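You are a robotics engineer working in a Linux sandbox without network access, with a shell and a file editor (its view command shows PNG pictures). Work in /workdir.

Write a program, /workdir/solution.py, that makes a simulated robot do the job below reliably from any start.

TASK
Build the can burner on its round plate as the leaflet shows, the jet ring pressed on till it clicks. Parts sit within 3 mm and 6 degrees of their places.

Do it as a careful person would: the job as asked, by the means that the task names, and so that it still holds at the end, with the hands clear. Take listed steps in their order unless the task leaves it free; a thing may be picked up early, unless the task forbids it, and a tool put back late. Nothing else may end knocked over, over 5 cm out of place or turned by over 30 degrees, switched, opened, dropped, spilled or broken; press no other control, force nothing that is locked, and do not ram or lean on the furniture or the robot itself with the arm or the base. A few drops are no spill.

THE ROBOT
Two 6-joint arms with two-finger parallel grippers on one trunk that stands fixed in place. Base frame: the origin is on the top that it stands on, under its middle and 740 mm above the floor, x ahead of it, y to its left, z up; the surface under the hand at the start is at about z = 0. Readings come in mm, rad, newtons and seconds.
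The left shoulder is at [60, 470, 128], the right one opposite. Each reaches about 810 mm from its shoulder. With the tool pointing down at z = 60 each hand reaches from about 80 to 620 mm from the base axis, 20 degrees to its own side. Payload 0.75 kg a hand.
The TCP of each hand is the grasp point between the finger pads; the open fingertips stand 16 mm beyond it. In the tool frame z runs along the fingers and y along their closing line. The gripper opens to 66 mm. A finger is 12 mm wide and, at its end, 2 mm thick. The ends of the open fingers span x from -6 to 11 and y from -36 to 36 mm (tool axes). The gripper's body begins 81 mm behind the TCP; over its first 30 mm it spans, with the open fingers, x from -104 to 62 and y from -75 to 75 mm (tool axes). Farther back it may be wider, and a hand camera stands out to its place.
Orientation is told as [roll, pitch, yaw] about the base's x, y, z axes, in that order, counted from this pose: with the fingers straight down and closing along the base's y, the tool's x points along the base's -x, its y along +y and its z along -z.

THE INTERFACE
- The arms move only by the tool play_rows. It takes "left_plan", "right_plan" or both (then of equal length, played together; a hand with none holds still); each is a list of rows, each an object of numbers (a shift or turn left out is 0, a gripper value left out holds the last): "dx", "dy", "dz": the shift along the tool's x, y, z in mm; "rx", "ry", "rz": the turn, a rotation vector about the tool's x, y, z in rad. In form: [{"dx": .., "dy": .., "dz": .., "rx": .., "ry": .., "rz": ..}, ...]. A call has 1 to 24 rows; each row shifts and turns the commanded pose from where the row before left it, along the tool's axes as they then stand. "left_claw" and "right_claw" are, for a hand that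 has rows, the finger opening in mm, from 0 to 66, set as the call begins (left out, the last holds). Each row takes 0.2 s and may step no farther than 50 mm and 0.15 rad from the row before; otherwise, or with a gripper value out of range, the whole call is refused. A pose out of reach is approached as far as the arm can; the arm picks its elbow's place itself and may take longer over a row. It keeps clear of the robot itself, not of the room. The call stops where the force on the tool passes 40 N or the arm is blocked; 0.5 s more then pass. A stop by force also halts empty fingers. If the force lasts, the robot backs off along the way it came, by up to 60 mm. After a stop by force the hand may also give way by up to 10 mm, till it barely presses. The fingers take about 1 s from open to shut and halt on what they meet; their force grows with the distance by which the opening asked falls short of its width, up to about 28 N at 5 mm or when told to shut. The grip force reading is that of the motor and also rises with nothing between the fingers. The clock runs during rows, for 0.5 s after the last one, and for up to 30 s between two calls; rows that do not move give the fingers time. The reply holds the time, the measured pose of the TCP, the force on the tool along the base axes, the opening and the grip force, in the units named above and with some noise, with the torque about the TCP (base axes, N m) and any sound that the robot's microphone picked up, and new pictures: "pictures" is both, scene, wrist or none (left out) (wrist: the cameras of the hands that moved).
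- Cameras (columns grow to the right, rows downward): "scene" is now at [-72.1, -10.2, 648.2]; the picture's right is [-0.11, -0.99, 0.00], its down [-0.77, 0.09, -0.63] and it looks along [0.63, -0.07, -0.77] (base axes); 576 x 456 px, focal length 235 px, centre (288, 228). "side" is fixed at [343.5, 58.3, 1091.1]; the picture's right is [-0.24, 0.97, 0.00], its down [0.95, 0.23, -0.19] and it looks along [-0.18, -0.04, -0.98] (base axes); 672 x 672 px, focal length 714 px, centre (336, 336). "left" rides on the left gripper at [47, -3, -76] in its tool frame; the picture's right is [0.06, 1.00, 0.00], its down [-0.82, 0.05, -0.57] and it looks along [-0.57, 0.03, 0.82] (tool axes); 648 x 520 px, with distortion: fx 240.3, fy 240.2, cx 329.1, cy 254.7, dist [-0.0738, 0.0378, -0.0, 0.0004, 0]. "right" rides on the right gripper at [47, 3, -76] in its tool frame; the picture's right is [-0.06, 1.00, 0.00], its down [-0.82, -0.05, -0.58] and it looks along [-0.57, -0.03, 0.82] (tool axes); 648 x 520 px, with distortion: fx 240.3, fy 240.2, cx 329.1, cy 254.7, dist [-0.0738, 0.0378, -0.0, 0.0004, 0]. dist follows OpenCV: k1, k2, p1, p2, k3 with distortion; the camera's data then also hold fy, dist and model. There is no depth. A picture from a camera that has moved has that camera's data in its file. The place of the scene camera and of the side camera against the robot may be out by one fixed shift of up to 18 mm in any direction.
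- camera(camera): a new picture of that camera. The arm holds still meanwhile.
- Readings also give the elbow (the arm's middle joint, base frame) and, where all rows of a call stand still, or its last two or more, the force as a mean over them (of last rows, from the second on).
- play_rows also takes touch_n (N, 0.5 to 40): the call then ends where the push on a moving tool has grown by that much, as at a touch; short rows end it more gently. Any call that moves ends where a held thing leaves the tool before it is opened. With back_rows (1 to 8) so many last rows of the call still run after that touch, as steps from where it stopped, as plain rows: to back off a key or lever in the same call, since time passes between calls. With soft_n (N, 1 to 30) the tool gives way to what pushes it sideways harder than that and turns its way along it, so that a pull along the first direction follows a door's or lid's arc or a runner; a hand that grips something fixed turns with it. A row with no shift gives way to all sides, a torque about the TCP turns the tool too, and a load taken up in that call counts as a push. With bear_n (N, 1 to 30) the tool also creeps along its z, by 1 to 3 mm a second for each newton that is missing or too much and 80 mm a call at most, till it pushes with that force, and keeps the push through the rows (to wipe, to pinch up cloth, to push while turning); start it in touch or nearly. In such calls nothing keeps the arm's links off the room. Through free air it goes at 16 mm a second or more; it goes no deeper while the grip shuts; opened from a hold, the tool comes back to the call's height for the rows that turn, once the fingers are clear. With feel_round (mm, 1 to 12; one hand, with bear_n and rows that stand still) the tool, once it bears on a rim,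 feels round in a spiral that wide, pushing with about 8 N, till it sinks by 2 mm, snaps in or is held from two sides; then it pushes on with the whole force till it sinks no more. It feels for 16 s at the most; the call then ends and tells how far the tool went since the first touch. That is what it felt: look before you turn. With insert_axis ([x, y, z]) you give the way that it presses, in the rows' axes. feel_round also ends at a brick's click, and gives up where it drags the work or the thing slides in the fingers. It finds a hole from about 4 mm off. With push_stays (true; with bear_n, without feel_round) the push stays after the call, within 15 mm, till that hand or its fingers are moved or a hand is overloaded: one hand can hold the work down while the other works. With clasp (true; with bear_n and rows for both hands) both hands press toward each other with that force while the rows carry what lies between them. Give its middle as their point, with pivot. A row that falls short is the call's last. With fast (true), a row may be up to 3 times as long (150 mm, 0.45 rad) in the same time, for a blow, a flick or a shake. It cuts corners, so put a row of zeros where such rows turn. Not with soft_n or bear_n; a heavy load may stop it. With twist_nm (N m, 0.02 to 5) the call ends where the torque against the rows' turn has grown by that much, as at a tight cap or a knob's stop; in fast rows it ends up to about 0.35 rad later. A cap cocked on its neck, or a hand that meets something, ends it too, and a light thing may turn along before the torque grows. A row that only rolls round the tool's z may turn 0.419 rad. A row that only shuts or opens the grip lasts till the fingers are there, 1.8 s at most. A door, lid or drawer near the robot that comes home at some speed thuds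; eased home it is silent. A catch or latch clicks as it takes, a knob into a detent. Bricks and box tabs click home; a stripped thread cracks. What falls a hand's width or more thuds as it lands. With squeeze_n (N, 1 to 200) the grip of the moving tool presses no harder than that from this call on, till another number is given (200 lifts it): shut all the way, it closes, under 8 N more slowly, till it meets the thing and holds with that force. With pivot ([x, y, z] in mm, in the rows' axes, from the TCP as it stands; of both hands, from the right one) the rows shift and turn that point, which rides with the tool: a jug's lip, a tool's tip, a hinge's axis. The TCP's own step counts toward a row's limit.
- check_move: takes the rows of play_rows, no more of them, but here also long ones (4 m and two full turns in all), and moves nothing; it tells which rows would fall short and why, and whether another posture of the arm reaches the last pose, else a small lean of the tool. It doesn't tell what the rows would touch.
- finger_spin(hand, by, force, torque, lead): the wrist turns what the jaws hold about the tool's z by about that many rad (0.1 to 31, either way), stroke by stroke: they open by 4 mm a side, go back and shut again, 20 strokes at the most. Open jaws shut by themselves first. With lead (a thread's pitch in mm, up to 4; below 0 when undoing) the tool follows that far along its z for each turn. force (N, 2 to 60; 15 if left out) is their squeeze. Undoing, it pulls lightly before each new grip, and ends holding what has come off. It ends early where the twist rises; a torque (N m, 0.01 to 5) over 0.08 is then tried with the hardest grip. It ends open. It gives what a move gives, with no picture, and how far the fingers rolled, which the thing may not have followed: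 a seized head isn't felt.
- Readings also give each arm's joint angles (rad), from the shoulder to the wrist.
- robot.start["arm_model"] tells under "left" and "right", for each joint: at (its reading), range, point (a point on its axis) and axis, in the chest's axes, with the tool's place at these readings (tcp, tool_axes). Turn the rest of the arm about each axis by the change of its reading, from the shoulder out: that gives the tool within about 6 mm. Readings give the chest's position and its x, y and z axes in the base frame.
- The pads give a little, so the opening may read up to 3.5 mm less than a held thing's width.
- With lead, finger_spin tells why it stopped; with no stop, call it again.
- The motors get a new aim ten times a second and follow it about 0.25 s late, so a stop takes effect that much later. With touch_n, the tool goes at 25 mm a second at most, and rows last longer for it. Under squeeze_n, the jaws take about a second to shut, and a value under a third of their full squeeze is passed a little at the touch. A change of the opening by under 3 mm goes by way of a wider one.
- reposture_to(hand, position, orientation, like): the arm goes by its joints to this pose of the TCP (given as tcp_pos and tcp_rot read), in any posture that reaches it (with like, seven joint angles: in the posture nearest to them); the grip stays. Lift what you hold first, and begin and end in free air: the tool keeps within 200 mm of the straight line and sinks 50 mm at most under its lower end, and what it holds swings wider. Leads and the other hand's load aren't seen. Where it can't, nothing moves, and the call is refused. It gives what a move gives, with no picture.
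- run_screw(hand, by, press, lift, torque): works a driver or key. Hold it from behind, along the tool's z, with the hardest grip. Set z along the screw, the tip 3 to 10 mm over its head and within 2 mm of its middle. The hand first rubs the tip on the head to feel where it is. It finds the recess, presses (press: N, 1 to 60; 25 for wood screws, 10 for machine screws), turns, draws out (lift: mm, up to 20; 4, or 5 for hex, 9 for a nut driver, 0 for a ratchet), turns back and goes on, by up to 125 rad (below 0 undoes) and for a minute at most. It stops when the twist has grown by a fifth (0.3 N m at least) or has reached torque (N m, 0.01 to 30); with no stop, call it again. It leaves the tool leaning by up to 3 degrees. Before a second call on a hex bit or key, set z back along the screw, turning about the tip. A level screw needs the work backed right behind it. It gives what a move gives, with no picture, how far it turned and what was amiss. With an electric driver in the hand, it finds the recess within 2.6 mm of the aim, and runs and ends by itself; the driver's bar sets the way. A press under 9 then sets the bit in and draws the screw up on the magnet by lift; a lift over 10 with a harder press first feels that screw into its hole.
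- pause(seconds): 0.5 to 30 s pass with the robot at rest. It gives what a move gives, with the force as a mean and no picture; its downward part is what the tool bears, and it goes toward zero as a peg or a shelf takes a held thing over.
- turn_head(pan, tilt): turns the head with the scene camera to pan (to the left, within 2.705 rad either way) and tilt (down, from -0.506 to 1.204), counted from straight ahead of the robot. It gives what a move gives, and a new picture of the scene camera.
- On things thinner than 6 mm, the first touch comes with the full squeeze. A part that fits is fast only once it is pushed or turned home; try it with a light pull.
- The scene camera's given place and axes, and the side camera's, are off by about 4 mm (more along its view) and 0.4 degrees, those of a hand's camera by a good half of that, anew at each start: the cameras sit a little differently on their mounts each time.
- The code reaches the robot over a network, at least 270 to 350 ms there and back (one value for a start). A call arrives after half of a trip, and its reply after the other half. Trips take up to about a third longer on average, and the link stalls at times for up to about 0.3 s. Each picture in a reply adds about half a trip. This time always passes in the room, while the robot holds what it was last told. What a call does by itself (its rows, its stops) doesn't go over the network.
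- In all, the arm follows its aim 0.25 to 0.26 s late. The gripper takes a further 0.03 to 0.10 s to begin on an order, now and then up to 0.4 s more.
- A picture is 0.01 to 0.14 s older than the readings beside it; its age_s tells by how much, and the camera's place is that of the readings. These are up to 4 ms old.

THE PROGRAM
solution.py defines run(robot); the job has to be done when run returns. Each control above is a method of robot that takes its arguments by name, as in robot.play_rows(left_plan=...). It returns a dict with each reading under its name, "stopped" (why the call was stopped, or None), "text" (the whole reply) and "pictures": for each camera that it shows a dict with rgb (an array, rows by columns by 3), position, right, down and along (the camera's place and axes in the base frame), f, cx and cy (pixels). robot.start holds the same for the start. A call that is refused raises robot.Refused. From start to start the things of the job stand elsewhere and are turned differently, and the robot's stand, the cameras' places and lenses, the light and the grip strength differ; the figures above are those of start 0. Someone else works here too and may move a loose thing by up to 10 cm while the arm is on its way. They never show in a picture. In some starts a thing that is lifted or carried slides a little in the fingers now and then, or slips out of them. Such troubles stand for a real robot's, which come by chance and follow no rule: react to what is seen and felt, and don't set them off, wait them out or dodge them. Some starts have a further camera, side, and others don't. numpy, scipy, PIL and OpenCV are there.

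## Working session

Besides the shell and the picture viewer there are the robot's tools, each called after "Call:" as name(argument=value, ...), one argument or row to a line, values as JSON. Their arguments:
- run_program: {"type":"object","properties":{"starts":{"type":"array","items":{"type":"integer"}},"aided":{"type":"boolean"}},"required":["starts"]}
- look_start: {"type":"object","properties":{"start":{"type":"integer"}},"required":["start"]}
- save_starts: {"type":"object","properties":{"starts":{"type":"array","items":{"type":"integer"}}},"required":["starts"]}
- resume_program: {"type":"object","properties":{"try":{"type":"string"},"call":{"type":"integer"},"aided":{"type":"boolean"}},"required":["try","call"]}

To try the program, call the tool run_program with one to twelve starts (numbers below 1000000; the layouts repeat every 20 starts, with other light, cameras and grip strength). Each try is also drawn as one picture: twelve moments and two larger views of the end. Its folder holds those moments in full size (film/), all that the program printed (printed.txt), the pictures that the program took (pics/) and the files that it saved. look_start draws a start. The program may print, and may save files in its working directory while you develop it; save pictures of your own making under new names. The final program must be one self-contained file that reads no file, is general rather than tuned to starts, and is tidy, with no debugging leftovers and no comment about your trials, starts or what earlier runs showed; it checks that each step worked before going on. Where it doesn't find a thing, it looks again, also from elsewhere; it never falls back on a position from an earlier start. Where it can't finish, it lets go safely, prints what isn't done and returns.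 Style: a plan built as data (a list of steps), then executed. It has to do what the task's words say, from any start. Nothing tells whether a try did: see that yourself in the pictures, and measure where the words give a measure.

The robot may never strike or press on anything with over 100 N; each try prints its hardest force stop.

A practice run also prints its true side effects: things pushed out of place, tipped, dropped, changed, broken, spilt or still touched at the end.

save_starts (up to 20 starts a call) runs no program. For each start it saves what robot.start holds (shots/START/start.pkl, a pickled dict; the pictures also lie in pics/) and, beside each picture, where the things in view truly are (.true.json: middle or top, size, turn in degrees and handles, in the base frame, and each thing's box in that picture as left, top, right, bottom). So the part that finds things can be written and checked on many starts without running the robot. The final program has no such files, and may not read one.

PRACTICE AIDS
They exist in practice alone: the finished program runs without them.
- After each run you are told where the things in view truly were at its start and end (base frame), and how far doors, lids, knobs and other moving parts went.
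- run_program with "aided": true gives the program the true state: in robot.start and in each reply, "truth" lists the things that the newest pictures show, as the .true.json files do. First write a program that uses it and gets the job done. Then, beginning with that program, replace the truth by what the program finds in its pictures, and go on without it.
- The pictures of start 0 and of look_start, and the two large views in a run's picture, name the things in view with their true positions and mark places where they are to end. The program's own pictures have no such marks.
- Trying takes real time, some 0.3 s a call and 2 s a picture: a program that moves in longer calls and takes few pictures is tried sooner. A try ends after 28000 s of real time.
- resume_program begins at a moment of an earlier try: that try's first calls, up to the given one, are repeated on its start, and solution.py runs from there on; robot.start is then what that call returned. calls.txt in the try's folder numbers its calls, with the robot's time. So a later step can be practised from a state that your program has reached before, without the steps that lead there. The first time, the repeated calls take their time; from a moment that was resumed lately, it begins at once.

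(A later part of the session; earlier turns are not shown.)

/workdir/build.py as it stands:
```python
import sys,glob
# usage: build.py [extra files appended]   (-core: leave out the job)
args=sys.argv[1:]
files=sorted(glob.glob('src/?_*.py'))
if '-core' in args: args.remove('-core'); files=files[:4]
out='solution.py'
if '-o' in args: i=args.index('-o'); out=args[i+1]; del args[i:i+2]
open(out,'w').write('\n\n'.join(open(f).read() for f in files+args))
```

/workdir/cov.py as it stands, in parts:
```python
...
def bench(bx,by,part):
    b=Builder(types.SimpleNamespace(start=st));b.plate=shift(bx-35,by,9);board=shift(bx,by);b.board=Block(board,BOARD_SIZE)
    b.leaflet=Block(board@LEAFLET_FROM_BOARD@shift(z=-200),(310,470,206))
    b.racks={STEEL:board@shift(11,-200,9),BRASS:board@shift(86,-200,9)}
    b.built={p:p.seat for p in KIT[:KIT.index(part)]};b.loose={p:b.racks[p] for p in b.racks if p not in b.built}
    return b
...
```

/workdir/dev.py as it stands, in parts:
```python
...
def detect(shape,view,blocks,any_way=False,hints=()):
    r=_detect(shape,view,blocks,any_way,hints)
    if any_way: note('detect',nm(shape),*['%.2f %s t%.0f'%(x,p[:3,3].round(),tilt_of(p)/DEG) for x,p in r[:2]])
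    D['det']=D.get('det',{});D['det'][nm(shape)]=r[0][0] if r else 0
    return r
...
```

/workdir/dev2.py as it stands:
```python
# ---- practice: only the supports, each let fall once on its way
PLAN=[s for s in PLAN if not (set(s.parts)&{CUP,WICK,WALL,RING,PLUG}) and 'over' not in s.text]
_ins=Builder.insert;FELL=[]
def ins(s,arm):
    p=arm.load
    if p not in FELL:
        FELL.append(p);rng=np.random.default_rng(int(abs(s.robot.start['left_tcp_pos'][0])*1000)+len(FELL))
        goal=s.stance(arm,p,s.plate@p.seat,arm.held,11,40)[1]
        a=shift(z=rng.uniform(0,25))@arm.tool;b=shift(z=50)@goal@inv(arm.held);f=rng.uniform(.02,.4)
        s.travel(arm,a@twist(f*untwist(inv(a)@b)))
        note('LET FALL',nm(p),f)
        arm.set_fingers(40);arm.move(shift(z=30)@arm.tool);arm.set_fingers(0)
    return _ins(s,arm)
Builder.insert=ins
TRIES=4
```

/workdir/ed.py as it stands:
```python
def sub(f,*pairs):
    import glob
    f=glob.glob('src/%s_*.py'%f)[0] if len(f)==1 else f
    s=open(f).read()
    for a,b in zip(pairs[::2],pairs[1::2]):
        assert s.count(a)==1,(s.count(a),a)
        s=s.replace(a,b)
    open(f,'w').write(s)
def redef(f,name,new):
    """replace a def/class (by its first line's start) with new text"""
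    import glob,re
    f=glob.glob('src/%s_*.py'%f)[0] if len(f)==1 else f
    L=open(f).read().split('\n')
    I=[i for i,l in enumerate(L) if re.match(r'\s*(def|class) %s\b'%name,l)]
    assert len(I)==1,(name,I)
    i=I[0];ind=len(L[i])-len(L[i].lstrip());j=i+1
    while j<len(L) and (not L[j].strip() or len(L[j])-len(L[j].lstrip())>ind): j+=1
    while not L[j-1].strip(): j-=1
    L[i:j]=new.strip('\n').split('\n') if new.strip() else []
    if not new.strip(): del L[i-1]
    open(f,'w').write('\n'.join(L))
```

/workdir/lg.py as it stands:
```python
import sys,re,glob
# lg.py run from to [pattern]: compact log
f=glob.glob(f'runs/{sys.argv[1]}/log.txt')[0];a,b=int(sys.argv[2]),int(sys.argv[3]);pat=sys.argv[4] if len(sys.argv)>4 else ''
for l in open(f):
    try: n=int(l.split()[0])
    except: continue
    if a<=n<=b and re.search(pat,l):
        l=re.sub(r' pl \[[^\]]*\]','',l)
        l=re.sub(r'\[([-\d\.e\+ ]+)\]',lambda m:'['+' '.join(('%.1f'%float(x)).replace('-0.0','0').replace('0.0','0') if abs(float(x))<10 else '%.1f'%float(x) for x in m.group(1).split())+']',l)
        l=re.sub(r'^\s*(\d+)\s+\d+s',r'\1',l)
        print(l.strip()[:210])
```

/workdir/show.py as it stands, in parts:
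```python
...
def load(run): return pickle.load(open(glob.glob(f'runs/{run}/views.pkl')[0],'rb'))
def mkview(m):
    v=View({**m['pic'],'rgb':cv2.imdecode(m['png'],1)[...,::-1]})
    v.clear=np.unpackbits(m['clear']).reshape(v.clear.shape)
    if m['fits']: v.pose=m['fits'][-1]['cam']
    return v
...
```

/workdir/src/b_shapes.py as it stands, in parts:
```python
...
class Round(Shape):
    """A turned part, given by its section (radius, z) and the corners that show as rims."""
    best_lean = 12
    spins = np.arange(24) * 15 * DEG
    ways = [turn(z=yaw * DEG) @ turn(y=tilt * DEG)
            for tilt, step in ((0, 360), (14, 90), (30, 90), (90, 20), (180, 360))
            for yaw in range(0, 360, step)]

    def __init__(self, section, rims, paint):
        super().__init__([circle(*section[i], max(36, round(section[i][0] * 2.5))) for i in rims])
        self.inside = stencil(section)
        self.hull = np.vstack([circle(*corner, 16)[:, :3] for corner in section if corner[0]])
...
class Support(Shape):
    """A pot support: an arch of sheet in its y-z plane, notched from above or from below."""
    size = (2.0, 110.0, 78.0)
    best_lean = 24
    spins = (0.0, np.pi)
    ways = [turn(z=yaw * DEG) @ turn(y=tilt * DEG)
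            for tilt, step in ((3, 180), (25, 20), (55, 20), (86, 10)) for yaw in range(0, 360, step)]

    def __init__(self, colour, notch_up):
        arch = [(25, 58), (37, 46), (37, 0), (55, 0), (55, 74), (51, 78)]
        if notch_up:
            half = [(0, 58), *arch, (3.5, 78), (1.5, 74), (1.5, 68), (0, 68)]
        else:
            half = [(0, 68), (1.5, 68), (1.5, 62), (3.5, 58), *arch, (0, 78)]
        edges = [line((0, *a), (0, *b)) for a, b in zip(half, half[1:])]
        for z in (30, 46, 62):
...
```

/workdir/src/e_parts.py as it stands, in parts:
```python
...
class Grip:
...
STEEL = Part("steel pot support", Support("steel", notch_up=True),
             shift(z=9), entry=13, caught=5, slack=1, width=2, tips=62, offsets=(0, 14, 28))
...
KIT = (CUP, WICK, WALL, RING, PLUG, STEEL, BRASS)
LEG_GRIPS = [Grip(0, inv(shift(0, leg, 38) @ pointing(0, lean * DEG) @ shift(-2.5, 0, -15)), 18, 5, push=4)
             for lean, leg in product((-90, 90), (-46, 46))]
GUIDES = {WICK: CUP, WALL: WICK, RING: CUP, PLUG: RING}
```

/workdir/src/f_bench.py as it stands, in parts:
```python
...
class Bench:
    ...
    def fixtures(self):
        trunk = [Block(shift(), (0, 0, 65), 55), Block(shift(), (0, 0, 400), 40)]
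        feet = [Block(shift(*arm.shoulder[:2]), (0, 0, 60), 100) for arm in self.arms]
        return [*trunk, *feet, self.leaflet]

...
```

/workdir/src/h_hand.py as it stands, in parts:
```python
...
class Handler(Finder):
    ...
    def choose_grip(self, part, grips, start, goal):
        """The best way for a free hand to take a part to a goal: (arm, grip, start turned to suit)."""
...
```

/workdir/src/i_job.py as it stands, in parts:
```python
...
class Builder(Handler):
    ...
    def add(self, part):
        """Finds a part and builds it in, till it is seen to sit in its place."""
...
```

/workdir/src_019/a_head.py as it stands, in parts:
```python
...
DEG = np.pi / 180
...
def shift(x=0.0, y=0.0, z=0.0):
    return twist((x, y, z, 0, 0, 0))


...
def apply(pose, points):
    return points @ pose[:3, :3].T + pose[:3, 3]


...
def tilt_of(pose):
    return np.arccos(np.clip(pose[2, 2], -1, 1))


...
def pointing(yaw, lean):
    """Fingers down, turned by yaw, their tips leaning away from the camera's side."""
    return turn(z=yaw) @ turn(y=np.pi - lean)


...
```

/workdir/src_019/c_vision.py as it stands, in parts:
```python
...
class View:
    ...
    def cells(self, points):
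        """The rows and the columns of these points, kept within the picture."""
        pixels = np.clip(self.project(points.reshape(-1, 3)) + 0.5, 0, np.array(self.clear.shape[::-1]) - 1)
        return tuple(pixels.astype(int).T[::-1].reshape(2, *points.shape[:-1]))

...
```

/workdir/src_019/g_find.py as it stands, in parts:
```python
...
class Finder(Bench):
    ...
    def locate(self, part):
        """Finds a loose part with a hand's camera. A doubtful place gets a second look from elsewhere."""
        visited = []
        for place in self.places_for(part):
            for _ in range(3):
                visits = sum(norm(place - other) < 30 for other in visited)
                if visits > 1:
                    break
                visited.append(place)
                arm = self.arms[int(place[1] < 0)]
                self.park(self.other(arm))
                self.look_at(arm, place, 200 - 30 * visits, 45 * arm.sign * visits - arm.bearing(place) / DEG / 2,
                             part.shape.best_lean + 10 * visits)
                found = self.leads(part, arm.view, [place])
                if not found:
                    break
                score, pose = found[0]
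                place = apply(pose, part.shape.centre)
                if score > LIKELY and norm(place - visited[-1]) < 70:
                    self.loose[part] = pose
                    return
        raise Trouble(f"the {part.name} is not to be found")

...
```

```bash
cd /workdir && python3 show.py 020_start0 34 37 020_start1 39 020_start2 41 020_start3 32 020_start4 79 -f; python3 lg.py 020_start5 32 56; python3 lg.py 020_start4 79 105;  python3 lg.py 020_start5 96 99
```

```text
32 stock ring [239.0 -152.0] 0.65 wall [219.0 261.0] 0.17 wick [299.0 327.0] 0.17 cup [173.0 136.0] 0.19 plug [176.0 -21.0] 0.21 brass [431.0 -218.0] 0.54
32 detect steel 0.49 [333.0 -167.0 32.0] t106
32 grip steel None
32 grip steel ('right', 'tip [-1.0 -46.0 38.0] lean 0', 0)
34 examine steel [370.4 -163.0 21.2] axis [54.9 5.5] steel 0.78/290
35 examine steel [370.2 -163.2 21.1] axis [54.9 5.5] steel 0.75/270
36 examine steel [370.3 -163.1 21.0] axis [54.9 5.5] steel 0.77/297
37 examine steel [370.5 -163.2 21.3] axis [54.8 5.5] steel 0.76/285
39 held steel w 16.9 d [-0.2 0.8 0.8 0.4 0.4 -0.3] rel [24.2 -151.2 13.3] [54.9 5.9] F 4.1 steel 0.75/261
40 held steel w 16.9 d [0 0 -0.1 -0.1 0.1 0] rel [22.8 -153.1 39.5] [54.8 5.7] F -7.6 steel 0.73/261
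42 held steel w 16.9 d [0.5 -0.2 -0.1 -0.2 -3.7 1.5] rel [-38.4 17.4 127.7] [-13.5 24.5] F -2.6 steel 0.59/233
42 grip steel ('left', 'tip [0 -26.7 63.3] lean 15', 1.8666666666666667)
44 examine steel [261.3 17.3 180.1] axis [-12.7 24.2] steel 0.50/336
45 examine steel [261.3 17.3 180.1] axis [-12.7 24.2]
46 examine steel [261.3 17.3 180.1] axis [-12.7 24.2]
47 examine steel [261.3 17.3 180.1] axis [-12.7 24.2]
48 examine steel [261.3 17.3 180.1] axis [-12.7 24.2]
49 examine steel [261.3 17.3 180.1] axis [-12.7 24.2]
50 examine steel [261.3 17.3 180.1] axis [-12.7 24.2]
54 held steel w 1.1 d [0 0 0 0 0 0] rel [-39.5 18.7 125.6] [-12.4 24.0] F 3.2
55 held steel w 1.1 d [0 0 0 0 0 0] rel [-41.1 20.8 144.8] [-11.9 23.0] F -7.4
79 stock wall [298.0 329.0] 0.11 cup [386.0 362.0] 0.14 ring [188.0 -192.0] 0.15 wick [443.0 207.0] 0.12 plug [186.0 -39.0] 0.12
79 detect brass 0.59 [388.0 -65.0 17.0] t84 0.59 [388.0 -65.0 17.0] t84
79 grip brass None
79 grip brass ('right', 'tip [1.0 -46.0 38.0] lean 180', 0)
80 examine brass [420.2 -85.1 21.5] axis [48.6 -29.8] brass 0.64/252
81 examine brass [420.4 -85.0 21.4] axis [48.6 -29.8] brass 0.69/222
82 examine brass [420.4 -85.0 21.4] axis [48.6 -29.8] brass 0.68/221
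83 examine brass [420.5 -85.2 21.4] axis [48.6 -29.8] brass 0.67/209
85 held brass w 17.0 d [-2.5 -0.3 1.1 -0.1 -0.2 0.1] rel [76.4 -139.4 -0.6] [48.9 -29.3] F 1.6 brass 0.70/156
86 held brass w 17.0 d [0 0 0 0 0 0.1] rel [76.6 -139.2 23.9] [49.0 -29.2] F -6.6 brass 0.68/156
88 held brass w 17.0 d [0 0 -0.1 0.1 0 -0.1] rel [-39.8 -74.8 126.8] [-6.5 23.9] F -2.4 brass 0.78/155
88 grip brass ('left', 'tip [0 -25.7 63.3] lean 15', 1.8)
89 examine brass [266.8 15.9 181.0] axis [-6.2 24.1] brass 0.65/330
90 examine brass [266.8 15.9 181.0] axis [-6.2 24.1]
91 examine brass [266.8 15.9 181.0] axis [-6.2 24.1]
92 examine brass [266.8 15.9 181.0] axis [-6.2 24.1]
93 examine brass [266.8 15.9 181.0] axis [-6.2 24.1]
94 examine brass [266.8 15.9 181.0] axis [-6.2 24.1]
95 examine brass [266.8 15.9 181.0] axis [-6.2 24.1]
99 held brass w 1.0 d [0 0 0 0 0 0] rel [-40.3 -76.1 125.8] [-6.5 24.3] F 1.2
100 held brass w 1.0 d [0 0 0 0 0 0] rel [-40.6 -75.2 148.9] [-6.3 23.6] F -6.1
103 held brass w 1.0 d [-0.3 -0.7 2.6 -0.1 -0.1 0] rel [-2.7 0.1 44.1] [-1.2 0] F 4.5 plate 0.63/439 | plate 0.49/587 brass 0.67/329
103 sight steel [0.1 0.3 0.2 0.1 -1.8 0.3] 0.53
105 held brass w 1.0 d [0.1 0.6 0.8 0.3 0.2 0] rel [-1.4 -0.2 37.4] [-1.4 -0.1] F 5.0 plate 0.61/431 | plate 0.48/589 brass 0.68/329
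105 sight steel [0.1 0.3 0.2 0.2 -1.8 0.3] 0.50
96 sight steel [0.1 -0.6 0.2 -0.1 -4.0 0] 0.64
96 check steel True [0.1 -0.6 0.2 -0.1 -4.0 0] rate 0.55
97 stock ring [239.0 -152.0] 0.12 wall [219.0 261.0] 0.15 wick [299.0 327.0] 0.12 cup [173.0 136.0] 0.14 plug [176.0 -21.0] 0.12
97 detect brass 0.54 [409.0 -224.0 32.0] t106 0.28 [463.0 -226.0 8.0] t57
97 grip brass None
97 grip brass ('right', 'tip [-1.0 -46.0 38.0] lean 0', 0)
99 examine brass [447.1 -224.2 21.4] axis [55.0 0] brass 0.78/287
```

View /workdir/v/a.png

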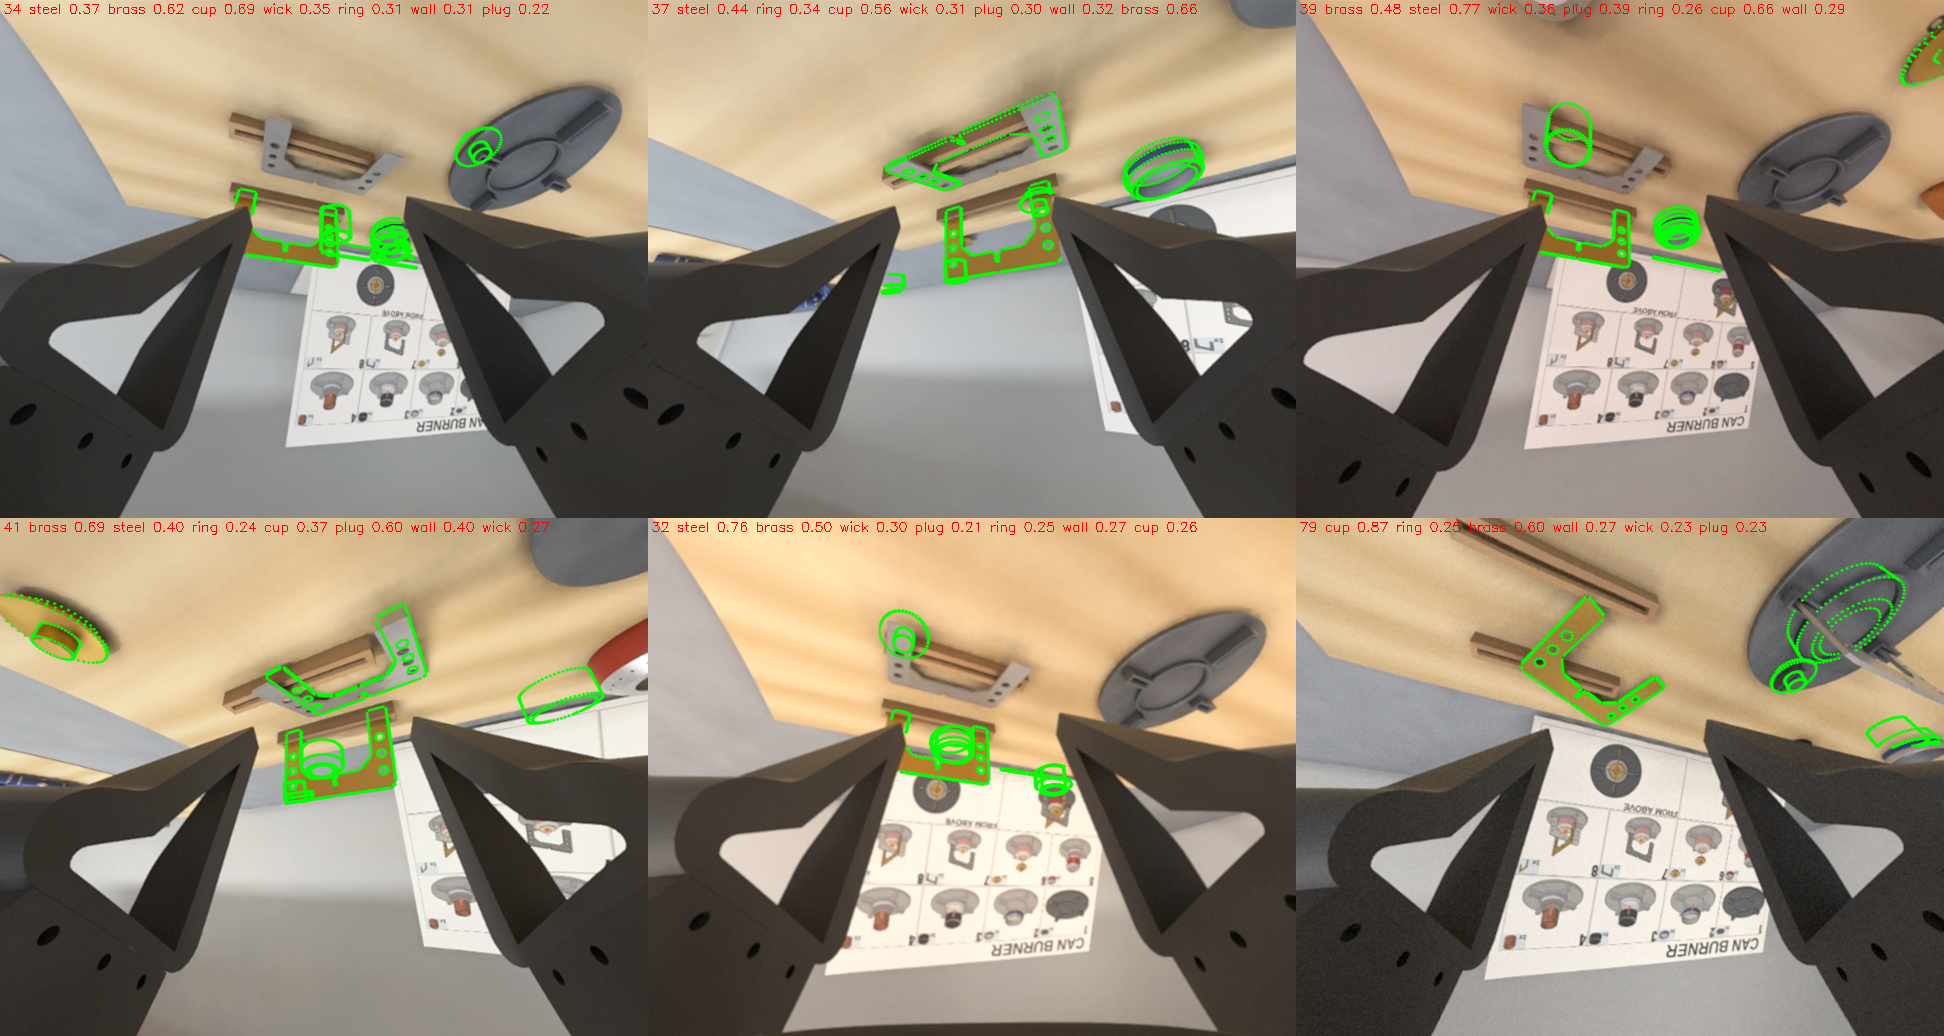

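```bash
cd /workdir && cat > e7.py <<'EOF'
from ed import *
sub('b','''    best_lean = 12
''','''    view_leans = (12, 22)
''','''    best_lean = 24
''','''    view_leans = (24, -5)
''','''            for tilt, step in ((3, 180), (25, 20), (55, 20), (86, 10)) for yaw in range(0, 360, step)]
''','''            for tilt, step in ((3, 180), (25, 20), (55, 20), (78, 15), (90, 12), (108, 12))
            for yaw in range(0, 360, step)]
''')
sub('g','part.shape.best_lean + 10 * visits','part.shape.view_leans[visits]')
sub('e','''LEG_GRIPS = [Grip(0, inv(shift(0, leg, 38) @ pointing(0, lean * DEG) @ shift(-2.5, 0, -15)), 18, 5, push=4)
             for lean, leg in product((-90, 90), (-46, 46))]
''','''LEG_GRIPS = [Grip(cost, inv(shift(0, y, z) @ pointing(0, lean * DEG) @ shift(-2.5, 0, -15)), 18, 5, push=4)
             for (cost, z), lean, y in product(enumerate((38, 23, 7)), (-90, 90), (-46, 46))]
''')
EOF
python3 e7.py; python3 build.py; cat > ev4.py <<'EOF'
from show import *
from cov import bench
import time
TR={0:((362,-200,24),(344,-20),34),1:((318,-182,22),(294,30),39),2:((369,-184,21),(344,-20),37),3:((362,-174,24),(344,30),32)}
for s,(c,b,n0) in TR.items():
    V=[m for m in load('020_start%d'%s) if n0<=m['n']<n0+8]
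    B=bench(*b,STEEL)
    for m in V:
        v=mkview(m);v.blockers=[]
        if not v.clear[v.cells(np.array([c],float))][0]: continue
        t=time.process_time()
        r=detect(STEEL.shape,v,B.fixtures(),True,[np.add(c,(-15,10,0))] if m['n']==n0 else [])
        if not r: print(s,m['n'],'none');continue
        e=apply(r[0][1],STEEL.shape.centre)-c
        g=B.choose_grip(STEEL,LEG_GRIPS,r[0][1],None) if norm(e)<6 else None
        print(s,m['n'],v.rgb.shape[0],'%.2f'%r[0][0],e.round(),'t%.0f'%(tilt_of(r[0][1])/DEG),'%.1fs'%(time.process_time()-t),g and (g[0].side,g[1].cost))
EOF
OMP_NUM_THREADS=1 python3 ev4.py
```

```text
0 34 520 0.53 [-4. -1.  1.] t111 8.4s ('right', 1)
0 36 456 0.55 [ 0. -1. -3.] t110 17.4s ('right', 2)
0 37 520 0.57 [-4. -0.  1.] t111 6.5s ('right', 1)
0 40 520 0.21 [ 66. -21.  24.] t1 7.0s None
0 41 520 0.23 [ 70. -20.  24.] t1 10.5s None
1 39 520 0.61 [6. 4. 2.] t108 8.6s None
1 40 520 0.57 [6. 4. 2.] t107 7.1s None
1 42 none
1 44 520 0.22 [183. -23. -18.] t75 9.0s None
1 45 520 0.20 [-91. -15.  19.] t5 14.2s None
2 37 520 0.60 [-6. -1.  1.] t106 9.6s None
2 40 456 0.51 [-4. -2. -1.] t104 20.5s ('right', 2)
2 41 520 0.55 [-7.  0.  1.] t106 7.2s None
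2 42 520 0.62 [-6. -1.  1.] t106 6.3s None
2 43 520 0.17 [ 55. -37.  27.] t2 7.7s None
2 44 520 0.13 [  6. -45.  -2.] t110 9.8s None
3 32 520 0.60 [-2.  4.  1.] t110 13.2s ('right', 1)
3 33 520 0.58 [-2.  4.  1.] t110 8.8s ('right', 1)
3 34 520 0.19 [68.  8. 25.] t2 3.9s None
3 36 456 0.50 [-0.  4. -1.] t109 21.0s ('right', 2)
3 39 520 0.18 [-227. -147.    8.] t51 15.1s None
```

```bash
cd /workdir && sed -i 's/rng.uniform(.02,.4)/rng.uniform(.02,.65)/; s/^TRIES=4/TRIES=3/' dev2.py && python3 build.py dev.py dev2.py
```

```text
(no output)
```

Call:
run_program(
  starts=[0,1,6,7,8,9,10,11],
)

```text
start 0: the program ran to its end; ended at 502 s after 153 calls; force stops 0; side effects: none; picture: runs/021_start0/film.png
truly, at the start (base frame, mm): blue fuel cup middle [452.0, -77.0, 18.0], turned 64.0 degrees; black felt wick middle [207.0, 198.0, 22.0], turned -5.0 degrees; copper inner wall middle [271.0, 321.0, 26.0], turned -178.0 degrees; brass filler plug middle [510.0, -305.0, 11.0], turned -63.0 degrees; steel pot support middle [355.0, -220.0, 48.0], turned -90.0 degrees; brass pot support middle [430.0, -220.0, 48.0], turned -90.0 degrees; red jet ring middle [177.0, -158.0, 21.0], turned -20.0 degrees; steel priming plate middle [309.0, -20.0, 20.0], turned -90.0 degrees; can burner board middle [344.0, -20.0, 12.0], turned -90.0 degrees; can burner leaflet middle [617.0, 46.0, 133.0], turned -90.0 degrees
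truly, at the end (base frame, mm): blue fuel cup middle [452.0, -77.0, 18.0], turned 64.0 degrees; black felt wick middle [207.0, 198.0, 22.0], turned -5.0 degrees; copper inner wall middle [271.0, 321.0, 26.0], turned -178.0 degrees; brass filler plug middle [510.0, -305.0, 11.0], turned -63.0 degrees; steel pot support middle [309.0, -21.0, 56.0], turned -90.0 degrees; brass pot support middle [309.0, -20.0, 56.0], turned -180.0 degrees; red jet ring middle [177.0, -158.0, 21.0], turned -20.0 degrees; steel priming plate middle [309.0, -20.0, 20.0], turned -90.0 degrees; can burner board middle [344.0, -20.0, 12.0], turned -90.0 degrees; teal pack towel middle [165.0, -762.0, 21.0], its own corners [[262.0, -681.0, 1.0], [236.0, -755.0, 1.0], [125.0, -864.0, 18.0], [182.0, -691.0, 7.0]], 22% lying open; blue bandana middle [470.0, -768.0, 25.0], its own corners [[526.0, -728.0, 38.0], [614.0, -743.0, 8.0], [357.0, -746.0, 91.0], [341.0, -805.0, 0.0]], 21% lying open
Trouble: the steel pot support slipped out of the fingers.
Trouble: the brass pot support slipped out of the fingers.
Trouble: the brass pot support is not where it was.
The can burner is built.

start 1: the program ran to its end; ended at 649 s after 157 calls; force stops 0; side effects: none; picture: runs/021_start1/film.png
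truly, at the start (base frame, mm): blue fuel cup middle [385.0, -42.0, 18.0], turned 84.0 degrees; black felt wick middle [339.0, 301.0, 22.0], turned -51.0 degrees; copper inner wall middle [213.0, 198.0, 26.0], turned 108.0 degrees; brass filler plug middle [156.0, 10.0, 19.0], turned 16.0 degrees; steel pot support middle [305.0, -170.0, 48.0], turned -90.0 degrees; brass pot support middle [380.0, -170.0, 48.0], turned -90.0 degrees; red jet ring middle [207.0, -233.0, 24.0], turned -112.0 degrees; can burner board middle [294.0, 30.0, 12.0], turned -90.0 degrees; steel priming plate middle [259.0, 30.0, 20.0], turned -90.0 degrees; can burner leaflet middle [566.0, 35.0, 133.0], turned -89.0 degrees
truly, at the end (base frame, mm): blue fuel cup middle [385.0, -42.0, 18.0], turned 83.0 degrees; black felt wick middle [339.0, 301.0, 22.0], turned -51.0 degrees; copper inner wall middle [213.0, 198.0, 26.0], turned 108.0 degrees; brass filler plug middle [156.0, 10.0, 19.0], turned 16.0 degrees; steel pot support middle [259.0, 30.0, 56.0], turned -90.0 degrees; brass pot support middle [259.0, 30.0, 56.0], turned -180.0 degrees; red jet ring middle [207.0, -233.0, 24.0], turned -112.0 degrees; blue bandana middle [420.0, -718.0, 25.0], its own corners [[476.0, -678.0, 38.0], [563.0, -693.0, 8.0], [307.0, -696.0, 91.0], [291.0, -755.0, 0.0]], 21% lying open; teal pack towel middle [115.0, -712.0, 21.0], its own corners [[211.0, -631.0, 1.0], [186.0, -705.0, 1.0], [75.0, -814.0, 18.0], [132.0, -641.0, 7.0]], 22% lying open; steel priming plate middle [259.0, 30.0, 20.0], turned -90.0 degrees; can burner board middle [294.0, 30.0, 12.0], turned -90.0 degrees
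Trouble: the steel pot support slipped out of the fingers.
Trouble: the right arm stopped: stopped in row 8 (right hand): the held thing left the tool; the commanded pose is now the measured one.
Trouble: the brass pot support slipped out of the fingers.
The can burner is built.

start 6: the program ran to its end; ended at 452 s after 135 calls; force stops 0; side effects: none; picture: runs/021_start6/film.png
truly, at the start (base frame, mm): blue fuel cup middle [362.0, 257.0, 18.0], turned 13.0 degrees; black felt wick middle [198.0, 27.0, 22.0], turned 6.0 degrees; copper inner wall middle [232.0, 251.0, 26.0], turned 1.0 degrees; brass filler plug middle [443.0, -121.0, 19.0], turned -97.0 degrees; steel pot support middle [355.0, -220.0, 48.0], turned -90.0 degrees; brass pot support middle [430.0, -220.0, 48.0], turned -90.0 degrees; red jet ring middle [219.0, -162.0, 24.0], turned -80.0 degrees; steel priming plate middle [309.0, -20.0, 20.0], turned -90.0 degrees; can burner board middle [344.0, -20.0, 12.0], turned -90.0 degrees; can burner leaflet middle [610.0, -30.0, 133.0], turned -88.0 degrees
truly, at the end (base frame, mm): blue fuel cup middle [362.0, 257.0, 18.0], turned 13.0 degrees; black felt wick middle [198.0, 27.0, 22.0], turned 6.0 degrees; copper inner wall middle [232.0, 251.0, 26.0], turned 1.0 degrees; brass filler plug middle [443.0, -121.0, 19.0], turned -97.0 degrees; steel pot support middle [309.0, -19.0, 56.0], turned 90.0 degrees; brass pot support middle [309.0, -20.0, 56.0], turned 0.0 degrees; red jet ring middle [219.0, -162.0, 24.0], turned -80.0 degrees; steel priming plate middle [309.0, -20.0, 20.0], turned -90.0 degrees; teal pack towel middle [165.0, -762.0, 21.0], its own corners [[262.0, -681.0, 1.0], [236.0,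 -755.0, 1.0], [125.0, -864.0, 18.0], [182.0, -691.0, 7.0]], 22% lying open; can burner board middle [344.0, -20.0, 12.0], turned -90.0 degrees; blue bandana middle [470.0, -768.0, 25.0], its own corners [[526.0, -728.0, 38.0], [614.0, -743.0, 8.0], [357.0, -746.0, 91.0], [341.0, -805.0, 0.0]], 21% lying open
Trouble: the steel pot support slipped out of the fingers.
Trouble: the brass pot support slipped out of the fingers.
The can burner is built.

start 7: the program ran to its end; ended at 555 s after 146 calls; force stops 0; side effects: canb high is still touched; picture: runs/021_start7/film.png
truly, at the start (base frame, mm): blue fuel cup middle [265.0, 358.0, 18.0], turned -178.0 degrees; black felt wick middle [332.0, 318.0, 22.0], turned -171.0 degrees; copper inner wall middle [127.0, 54.0, 21.0], turned -27.0 degrees; brass filler plug middle [243.0, -182.0, 19.0], turned -56.0 degrees; steel pot support middle [305.0, -120.0, 48.0], turned -90.0 degrees; brass pot support middle [380.0, -120.0, 48.0], turned -90.0 degrees; red jet ring middle [327.0, -220.0, 24.0], turned -167.0 degrees; steel priming plate middle [259.0, 80.0, 20.0], turned -90.0 degrees; can burner board middle [294.0, 80.0, 12.0], turned -90.0 degrees; can burner leaflet middle [554.0, 80.0, 133.0], turned -90.0 degrees
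truly, at the end (base frame, mm): blue fuel cup middle [265.0, 358.0, 18.0], turned -178.0 degrees; black felt wick middle [332.0, 318.0, 22.0], turned -171.0 degrees; copper inner wall middle [127.0, 54.0, 21.0], turned -27.0 degrees; brass filler plug middle [243.0, -182.0, 19.0], turned -56.0 degrees; steel pot support middle [259.0, 80.0, 56.0], turned -90.0 degrees; brass pot support middle [332.0, -400.0, 164.0], turned -162.0 degrees; red jet ring middle [327.0, -220.0, 24.0], turned -167.0 degrees; blue bandana middle [420.0, -668.0, 25.0], its own corners [[476.0, -628.0, 38.0], [563.0, -643.0, 8.0], [307.0, -646.0, 91.0], [291.0, -705.0, 0.0]], 21% lying open; teal pack towel middle [115.0, -662.0, 21.0], its own corners [[211.0, -581.0, 1.0], [186.0, -655.0, 1.0], [75.0, -764.0, 18.0], [132.0, -591.0, 7.0]], 22% lying open; steel priming plate middle [259.0, 80.0, 20.0], turned -90.0 degrees; can burner board middle [294.0, 80.0, 12.0], turned -90.0 degrees; can burner leaflet middle [554.0, 80.0, 133.0], turned -90.0 degrees
Trouble: the steel pot support slipped out of the fingers.
Trouble: the steel pot support slipped out of the fingers.
Trouble: the brass pot support slipped out of the fingers.
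Trouble: the right arm stopped: stopped in row 6 (left hand): the held thing left the tool; the commanded pose is now the measured one.
Trouble: the brass pot support slipped out of the fingers.
Not done: slot the brass pot support in across it; take the hands clear.

start 8: the program ran to its end; ended at 472 s after 138 calls; force stops 0; side effects: none; picture: runs/021_start8/film.png
truly, at the start (base frame, mm): blue fuel cup middle [311.0, 296.0, 18.0], turned -39.0 degrees; black felt wick middle [391.0, 276.0, 22.0], turned -171.0 degrees; copper inner wall middle [379.0, 175.0, 26.0], turned 159.0 degrees; brass filler plug middle [257.0, -180.0, 19.0], turned -21.0 degrees; steel pot support middle [305.0, -120.0, 48.0], turned -90.0 degrees; brass pot support middle [380.0, -120.0, 48.0], turned -90.0 degrees; red jet ring middle [125.0, 116.0, 20.0], turned -137.0 degrees; steel priming plate middle [259.0, 80.0, 20.0], turned -90.0 degrees; can burner board middle [294.0, 80.0, 12.0], turned -90.0 degrees; can burner leaflet middle [554.0, 80.0, 133.0], turned -90.0 degrees
truly, at the end (base frame, mm): blue fuel cup middle [311.0, 296.0, 18.0], turned -39.0 degrees; black felt wick middle [391.0, 276.0, 22.0], turned -171.0 degrees; copper inner wall middle [379.0, 175.0, 26.0], turned 159.0 degrees; brass filler plug middle [257.0, -180.0, 19.0], turned -21.0 degrees; steel pot support middle [259.0, 80.0, 56.0], turned -90.0 degrees; brass pot support middle [259.0, 80.0, 56.0], turned 0.0 degrees; red jet ring middle [125.0, 116.0, 20.0], turned -137.0 degrees; blue bandana middle [420.0, -668.0, 25.0], its own corners [[476.0, -628.0, 38.0], [564.0, -643.0, 8.0], [307.0, -646.0, 91.0], [291.0, -705.0, 0.0]], 21% lying open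; teal pack towel middle [115.0, -662.0, 21.0], its own corners [[212.0, -581.0, 1.0], [186.0, -655.0, 1.0], [75.0, -764.0, 18.0], [132.0, -591.0, 7.0]], 22% lying open; steel priming plate middle [259.0, 80.0, 20.0], turned -90.0 degrees; can burner board middle [294.0, 80.0, 12.0], turned -90.0 degrees; can burner leaflet middle [554.0, 80.0, 133.0], turned -90.0 degrees
Trouble: the steel pot support slipped out of the fingers.
Trouble: the brass pot support slipped out of the fingers.
The can burner is built.

start 9: the program ran to its end; ended at 621 s after 126 calls; force stops 0; side effects: none; picture: runs/021_start9/film.png
truly, at the start (base frame, mm): blue fuel cup middle [344.0, 210.0, 18.0], turned -56.0 degrees; black felt wick middle [219.0, 289.0, 22.0], turned 153.0 degrees; copper inner wall middle [419.0, 212.0, 26.0], turned 58.0 degrees; brass filler plug middle [306.0, -261.0, 19.0], turned 168.0 degrees; steel pot support middle [355.0, -220.0, 48.0], turned -90.0 degrees; brass pot support middle [430.0, -220.0, 48.0], turned -90.0 degrees; red jet ring middle [137.0, 55.0, 15.0], turned -69.0 degrees; steel priming plate middle [309.0, -20.0, 20.0], turned -90.0 degrees; can burner board middle [344.0, -20.0, 12.0], turned -90.0 degrees; can burner leaflet middle [611.0, -8.0, 133.0], turned -92.0 degrees
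truly, at the end (base frame, mm): blue fuel cup middle [344.0, 210.0, 18.0], turned -56.0 degrees; black felt wick middle [219.0, 289.0, 22.0], turned 153.0 degrees; copper inner wall middle [419.0, 212.0, 26.0], turned 58.0 degrees; brass filler plug middle [306.0, -261.0, 19.0], turned 168.0 degrees; steel pot support middle [311.0, -20.0, 56.0], turned 90.0 degrees; brass pot support middle [411.0, -141.0, 20.0], turned -95.0 degrees; red jet ring middle [137.0, 55.0, 15.0], turned -69.0 degrees; steel priming plate middle [309.0, -20.0, 20.0], turned -90.0 degrees; can burner board middle [344.0, -20.0, 12.0], turned -90.0 degrees; teal pack towel middle [165.0, -762.0, 21.0], its own corners [[262.0, -681.0, 1.0], [236.0, -755.0, 1.0], [125.0, -864.0, 18.0], [182.0, -691.0, 7.0]], 22% lying open; blue bandana middle [470.0, -768.0, 25.0], its own corners [[526.0, -728.0, 38.0], [614.0, -743.0, 8.0], [357.0, -746.0, 91.0], [341.0, -805.0, 0.0]], 21% lying open
Trouble: the steel pot support slipped out of the fingers.
Trouble: the brass pot support is not to be found.
Trouble: the brass pot support slipped out of the fingers.
Trouble: the right arm stopped: stopped in row 13 (right hand): the held thing left the tool; the commanded pose is now the measured one.
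Not done: slot the brass pot support in across it; take the hands clear.

start 10: the program ran to its end; ended at 467 s after 138 calls; force stops 0; side effects: none; picture: runs/021_start10/film.png
truly, at the start (base frame, mm): blue fuel cup middle [229.0, 166.0, 18.0], turned -68.0 degrees; black felt wick middle [259.0, 299.0, 22.0], turned 134.0 degrees; copper inner wall middle [117.0, 255.0, 26.0], turned -3.0 degrees; brass filler plug middle [352.0, -23.0, 19.0], turned 68.0 degrees; steel pot support middle [255.0, -170.0, 48.0], turned -90.0 degrees; brass pot support middle [330.0, -170.0, 48.0], turned -90.0 degrees; red jet ring middle [124.0, -84.0, 24.0], turned -30.0 degrees; can burner leaflet middle [522.0, 23.0, 133.0], turned -90.0 degrees; can burner board middle [244.0, 30.0, 12.0], turned -90.0 degrees; steel priming plate middle [209.0, 30.0, 20.0], turned -90.0 degrees
truly, at the end (base frame, mm): blue fuel cup middle [229.0, 166.0, 18.0], turned -68.0 degrees; black felt wick middle [259.0, 299.0, 22.0], turned 134.0 degrees; copper inner wall middle [117.0, 255.0, 26.0], turned -3.0 degrees; brass filler plug middle [352.0, -23.0, 19.0], turned 68.0 degrees; steel pot support middle [209.0, 30.0, 56.0], turned 90.0 degrees; brass pot support middle [208.0, 30.0, 56.0], turned 0.0 degrees; red jet ring middle [124.0, -84.0, 24.0], turned -30.0 degrees; blue bandana middle [370.0, -718.0, 25.0], its own corners [[426.0, -678.0, 38.0], [513.0, -693.0, 8.0], [257.0, -696.0, 91.0], [241.0, -755.0, 0.0]], 21% lying open; steel priming plate middle [209.0, 30.0, 20.0], turned -90.0 degrees; can burner board middle [244.0, 30.0, 12.0], turned -90.0 degrees; teal pack towel middle [65.0, -712.0, 21.0], its own corners [[161.0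, -631.0, 1.0], [136.0, -705.0, 1.0], [25.0, -814.0, 18.0], [82.0, -641.0, 7.0]], 22% lying open; can burner leaflet middle [522.0, 23.0, 133.0], turned -90.0 degrees
Trouble: the steel pot support slipped out of the fingers.
Trouble: the brass pot support slipped out of the fingers.
The can burner is built.

start 11: the program ran to its end; ended at 512 s after 110 calls; force stops 0; side effects: none; picture: runs/021_start11/film.png
truly, at the start (base frame, mm): blue fuel cup middle [117.0, 18.0, 9.0], turned 30.0 degrees; black felt wick middle [457.0, 215.0, 22.0], turned -64.0 degrees; copper inner wall middle [467.0, -36.0, 26.0], turned 176.0 degrees; brass filler plug middle [231.0, -133.0, 19.0], turned -103.0 degrees; steel pot support middle [355.0, -120.0, 48.0], turned -90.0 degrees; brass pot support middle [430.0, -120.0, 48.0], turned -90.0 degrees; red jet ring middle [439.0, 132.0, 24.0], turned -60.0 degrees; steel priming plate middle [309.0, 80.0, 20.0], turned -90.0 degrees; can burner board middle [344.0, 80.0, 12.0], turned -90.0 degrees; can burner leaflet middle [620.0, 53.0, 133.0], turned -91.0 degrees
truly, at the end (base frame, mm): blue fuel cup middle [117.0, 18.0, 9.0], turned 30.0 degrees; black felt wick middle [457.0, 215.0, 22.0], turned -64.0 degrees; copper inner wall middle [472.0, -38.0, 26.0], turned 175.0 degrees; brass filler plug middle [231.0, -133.0, 19.0], turned -103.0 degrees; steel pot support middle [307.0, 80.0, 56.0], turned -90.0 degrees; brass pot support middle [418.0, -72.0, 30.0], turned -116.0 degrees; red jet ring middle [439.0, 132.0, 24.0], turned -60.0 degrees; teal pack towel middle [165.0, -662.0, 21.0], its own corners [[261.0, -581.0, 1.0], [236.0, -655.0, 1.0], [125.0, -764.0, 18.0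], [182.0, -591.0, 7.0]], 22% lying open; blue bandana middle [470.0, -668.0, 25.0], its own corners [[526.0, -628.0, 38.0], [613.0, -643.0, 8.0], [357.0, -646.0, 91.0], [341.0, -705.0, 0.0]], 21% lying open; steel priming plate middle [309.0, 80.0, 20.0], turned -90.0 degrees; can burner board middle [344.0, 80.0, 12.0], turned -90.0 degrees
Trouble: the steel pot support slipped out of the fingers.
Trouble: the brass pot support slipped out of the fingers.
Trouble: the brass pot support is not where it was.
Trouble: the brass pot support is not where it was.
Not done: slot the brass pot support in across it; take the hands clear.
```

```bash
cd /workdir; for s in 0 1 7 9 11; do echo == $s; python3 lg.py 021_start$s 30 200 | grep -v -E 'stock|sight' | grep -B5 -A2 'TROUBLE' | cut -c1-165 | awk '/LET FALL/{print; getline; next} {print}' | grep -v 'w 1\.[0-9] d \[0 0 0'; done
```

```text
== 0
30 LET FALL steel 0.18219375677266822
34 detect steel 0.47 [323.0 -194.0 20.0] t90 0.47 [323.0 -194.0 20.0] t90
34 grip steel None
--
91 examine brass [427.9 -220.6 48.9] axis [1.5 -0.2]
92 examine brass [427.9 -220.6 48.9] axis [1.5 -0.2]
95 LET FALL brass 0.1813278996144552
99 check steel True [0.4 -0.2 -0.1 0.1 1.8 0.1] rate 0.55
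100 detect brass 0.49 [398.0 -205.0 39.0] t111 0.49 [398.0 -205.0 39.0] t111
100 grip brass None
100 grip brass ('right', 'tip [1.0 -46.0 7.0] lean 180', 2)
101 TROUBLE in examine the brass pot support is not where it was
103 check steel True [0.5 -0.2 -0.1 0.2 1.7 0.1] rate 0.55
104 detect brass 0.52 [418.0 -184.0 29.0] t104 0.52 [418.0 -184.0 29.0] t104
== 1
32 examine steel [309.2 -167.1 49.0] axis [1.6 -0.2]
33 examine steel [309.2 -167.1 49.0] axis [1.6 -0.2]
36 LET FALL steel 0.2055994206128435
40 detect steel 0.57 [264.0 -124.0 21.0] t90 0.57 [264.0 -124.0 21.0] t90
40 grip steel None
--
42 examine steel [301.9 -132.1 21.1] axis [55.9 -12.5] steel 0.72/197
43 examine steel [302.0 -132.0 21.1] axis [55.9 -12.6] steel 0.69/195
44 examine steel [301.6 -132.0 21.1] axis [55.9 -12.5] steel 0.68/190
46 held steel w 17.0 d [-1.6 -0.2 0.1 -0.1 -0.1 0.5] rel [1.2 -155.9 2.8] [55.8 -12.9] F 2.8 steel 0.69/141
47 !! play_rows stopped in row 8 (right hand): the held thing left the tool; the commanded pose is now the measured one ['stopped in row 8 (right hand): the held thi
47 TROUBLE in follow the right arm stopped: stopped in row 8 (right hand): the held thing left the tool; the commanded pose is now the measured one
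50 detect steel 0.55 [265.0 -132.0 21.0] t90 0.55 [265.0 -132.0 21.0] t90
50 grip steel None
--
102 examine brass [384.3 -166.1 48.2] axis [1.7 -0.3]
103 examine brass [384.3 -166.1 48.2] axis [1.7 -0.3]
106 LET FALL brass 0.0611856952515544
110 check steel True [0.2 -0.6 0.2 0 -4.1 0.1] rate 0.50
111 detect brass 0.56 [379.0 -149.0 27.0] t102 0.55 [378.0 -149.0 28.0] t102
== 7
39 examine steel [303.7 -119.3 47.9] axis [1.9 -0.3]
40 examine steel [303.7 -119.3 47.9] axis [1.9 -0.3]
41 examine steel [303.7 -119.3 47.9] axis [1.9 -0.3]
42 examine steel [303.7 -119.3 47.9] axis [1.9 -0.3]
44 TROUBLE in follow the steel pot support slipped out of the fingers
45 detect steel 0.57 [302.0 -120.0 8.0] t0 0.57 [302.0 -120.0 8.0] t0
45 grip steel ('right', 'tip [0 1.3 63.3] lean 15', 0.0)
--
51 examine steel [302.6 -118.0 48.1] axis [-0.1 -0.4]
52 examine steel [302.6 -118.0 48.1] axis [-0.1 -0.4]
55 LET FALL steel 0.3560160689354293
59 detect steel 0.47 [283.0 -72.0 10.0] t89 0.47 [283.0 -72.0 10.0] t90
59 grip steel None
--
112 examine brass [378.3 -118.8 46.7] axis [1.8 -0.3]
113 examine brass [378.3 -118.8 46.7] axis [1.8 -0.3]
116 LET FALL brass 0.5134576975438678
120 check steel True [-0.2 -0.1 0.2 -0.1 0 0.3] rate 0.57
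121 detect brass 0.62 [289.0 -23.0 19.0] t90 0.62 [289.0 -23.0 19.0] t90
--
137 examine brass [269.2 -11.7 177.6] axis [-6.6 -23.9]
138 examine brass [269.2 -11.7 177.6] axis [-6.6 -23.9]
139 examine brass [269.2 -11.7 177.6] axis [-6.6 -23.9]
140 examine brass [269.2 -11.7 177.6] axis [-6.6 -23.9]
141 !! play_rows stopped in row 6 (left hand): the held thing left the tool; the commanded pose is now the measured one ['stopped in row 6 (left hand): the held thin
141 TROUBLE in follow the right arm stopped: stopped in row 6 (left hand): the held thing left the tool; the commanded pose is now the measured one
144 TROUBLE in follow the brass pot support slipped out of the fingers
146 cpu 112.51133280500001
== 9
31 TROUBLE in follow the steel pot support slipped out of the fingers
32 detect steel 0.53 [334.0 -154.0 25.0] t96 0.13 [406.0 -285.0 12.0] t88
32 grip steel None
--
92 detect brass 0.09 [324.0 60.0 5.0] t7 0.08 [326.0 61.0 4.0] t7
93 detect brass 0.57 [452.0 -241.0 5.0] t2
95 detect brass 0.13 [441.0 281.0 12.0] t89 0.11 [433.0 288.0 5.0] t2
96 detect brass 0.08 [361.0 271.0 5.0] t23
97 detect brass
97 TROUBLE in locate the brass pot support is not to be found
100 check steel True [-0.1 -0.2 0.1 0.1 3.0 0.2] rate 0.52
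101 detect brass 0.42 [436.0 -219.0 11.0] t1 0.42 [436.0 -219.0 11.0] t1
--
107 examine brass [436.9 -220.1 49.1] axis [1.8 -0.1]
108 examine brass [436.9 -220.1 49.1] axis [1.8 -0.1]
111 LET FALL brass 0.3360125445985109
115 check steel True [-0.1 -0.3 0.2 0 3.2 0.2] rate 0.53
116 detect brass 0.65 [397.0 -164.0 19.0] t90 0.65 [397.0 -164.0 19.0] t90
--
119 examine brass [359.3 -151.9 19.6] axis [-54.9 16.4] brass 0.76/249
120 examine brass [359.3 -151.9 19.7] axis [-54.9 16.4] brass 0.74/241
122 held brass w 17.2 d [1.5 0 -0.2 -0.3 0.2 0.5] rel [81.6 -140.3 1.9] [-54.9 16.4] F 11.2 brass 0.75/227
123 held brass w 17.2 d [-6.3 0.6 0.3 0.4 -4.5 -0.3] rel [79.5 -143.9 18.9] [-55.1 15.3] F -8.6 brass 0.38/244
124 !! play_rows stopped in row 13 (right hand): the held thing left the tool; the commanded pose is now the measured one ['heard: thud', 'stopped in row 13 (right h
124 TROUBLE in follow the right arm stopped: stopped in row 13 (right hand): the held thing left the tool; the commanded pose is now the measured one
126 cpu 218.177302242
== 11
32 examine steel [353.8 -121.5 49.5] axis [1.8 0.1]
33 examine steel [353.8 -121.5 49.5] axis [1.8 0.1]
36 LET FALL steel 0.20057258050776938
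40 detect steel 0.52 [327.0 -91.0 21.0] t90 0.52 [327.0 -91.0 21.0] t90
40 grip steel None
--
89 examine brass [429.1 -121.7 49.8] axis [1.8 0]
90 examine brass [429.1 -121.7 49.8] axis [1.8 0]
93 LET FALL brass 0.26248273323244226
97 check steel True [0.1 -0.1 0.2 -0.1 -3.5 0] rate 0.59
98 detect brass 0.37 [400.0 -55.0 -6.0] t61 0.37 [400.0 -55.0 -6.0] t60
98 grip brass None
98 grip brass ('left', 'tip [1.0 46.0 23.0] lean 180', 1)
101 TROUBLE in examine the brass pot support is not where it was
103 check steel True [0.1 0.5 0.2 0.1 -3.6 0] rate 0.53
105 detect brass 0.36 [397.0 -54.0 0] t63 0.31 [392.0 -54.0 8.0] t68
105 grip brass None
105 grip brass ('left', 'tip [1.0 46.0 23.0] lean 180', 1)
108 TROUBLE in examine the brass pot support is not where it was
110 cpu 167.900101042
```

```bash
cd /workdir && python3 lg.py 021_start9 72 101 'detect|TROUB'| cut -c1-130; python3 lg.py 021_start11 98 108 'exam'| cut -c1-130; python3 show.py 021_start0 100 101 021_start11 98 101 021_start9 123 $(python3 lg.py 021_start9 60 101 'detect brass' | head -1 | cut -d' ' -f1) -f
```

```text
79 detect brass 0.35 [436.0 -220.0 11.0] t1
80 detect brass 0.22 [280.0 -232.0 16.0] t103
82 detect brass 0.53 [441.0 -223.0 9.0] t1 0.53 [441.0 -223.0 9.0] t1
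83 detect brass 0.42 [436.0 -219.0 11.0] t1
84 detect brass 0.57 [438.0 -220.0 11.0] t1 0.18 [310.0 -235.0 0] t31
85 detect brass 0.70 [432.0 -222.0 13.0] t5 0.14 [313.0 -233.0 6.0] t26
86 detect brass 0.09 [321.0 -30.0 3.0] t52 0.08 [414.0 73.0 8.0] t25
87 detect brass 0.15 [343.0 -207.0 7.0] t25 0.08 [299.0 -14.0 7.0] t53
88 detect brass 0.10 [258.0 8.0 5.0] t76
91 detect brass 0.10 [322.0 -10.0 7.0] t56 0.09 [483.0 132.0 4.0] t22
92 detect brass 0.09 [324.0 60.0 5.0] t7 0.08 [326.0 61.0 4.0] t7
93 detect brass 0.57 [452.0 -241.0 5.0] t2
95 detect brass 0.13 [441.0 281.0 12.0] t89 0.11 [433.0 288.0 5.0] t2
96 detect brass 0.08 [361.0 271.0 5.0] t23
97 detect brass
97 TROUBLE in locate the brass pot support is not to be found
101 detect brass 0.42 [436.0 -219.0 11.0] t1 0.42 [436.0 -219.0 11.0] t1
101 TROUBLE in examine the brass pot support is not where it was
108 TROUBLE in examine the brass pot support is not where it was
```

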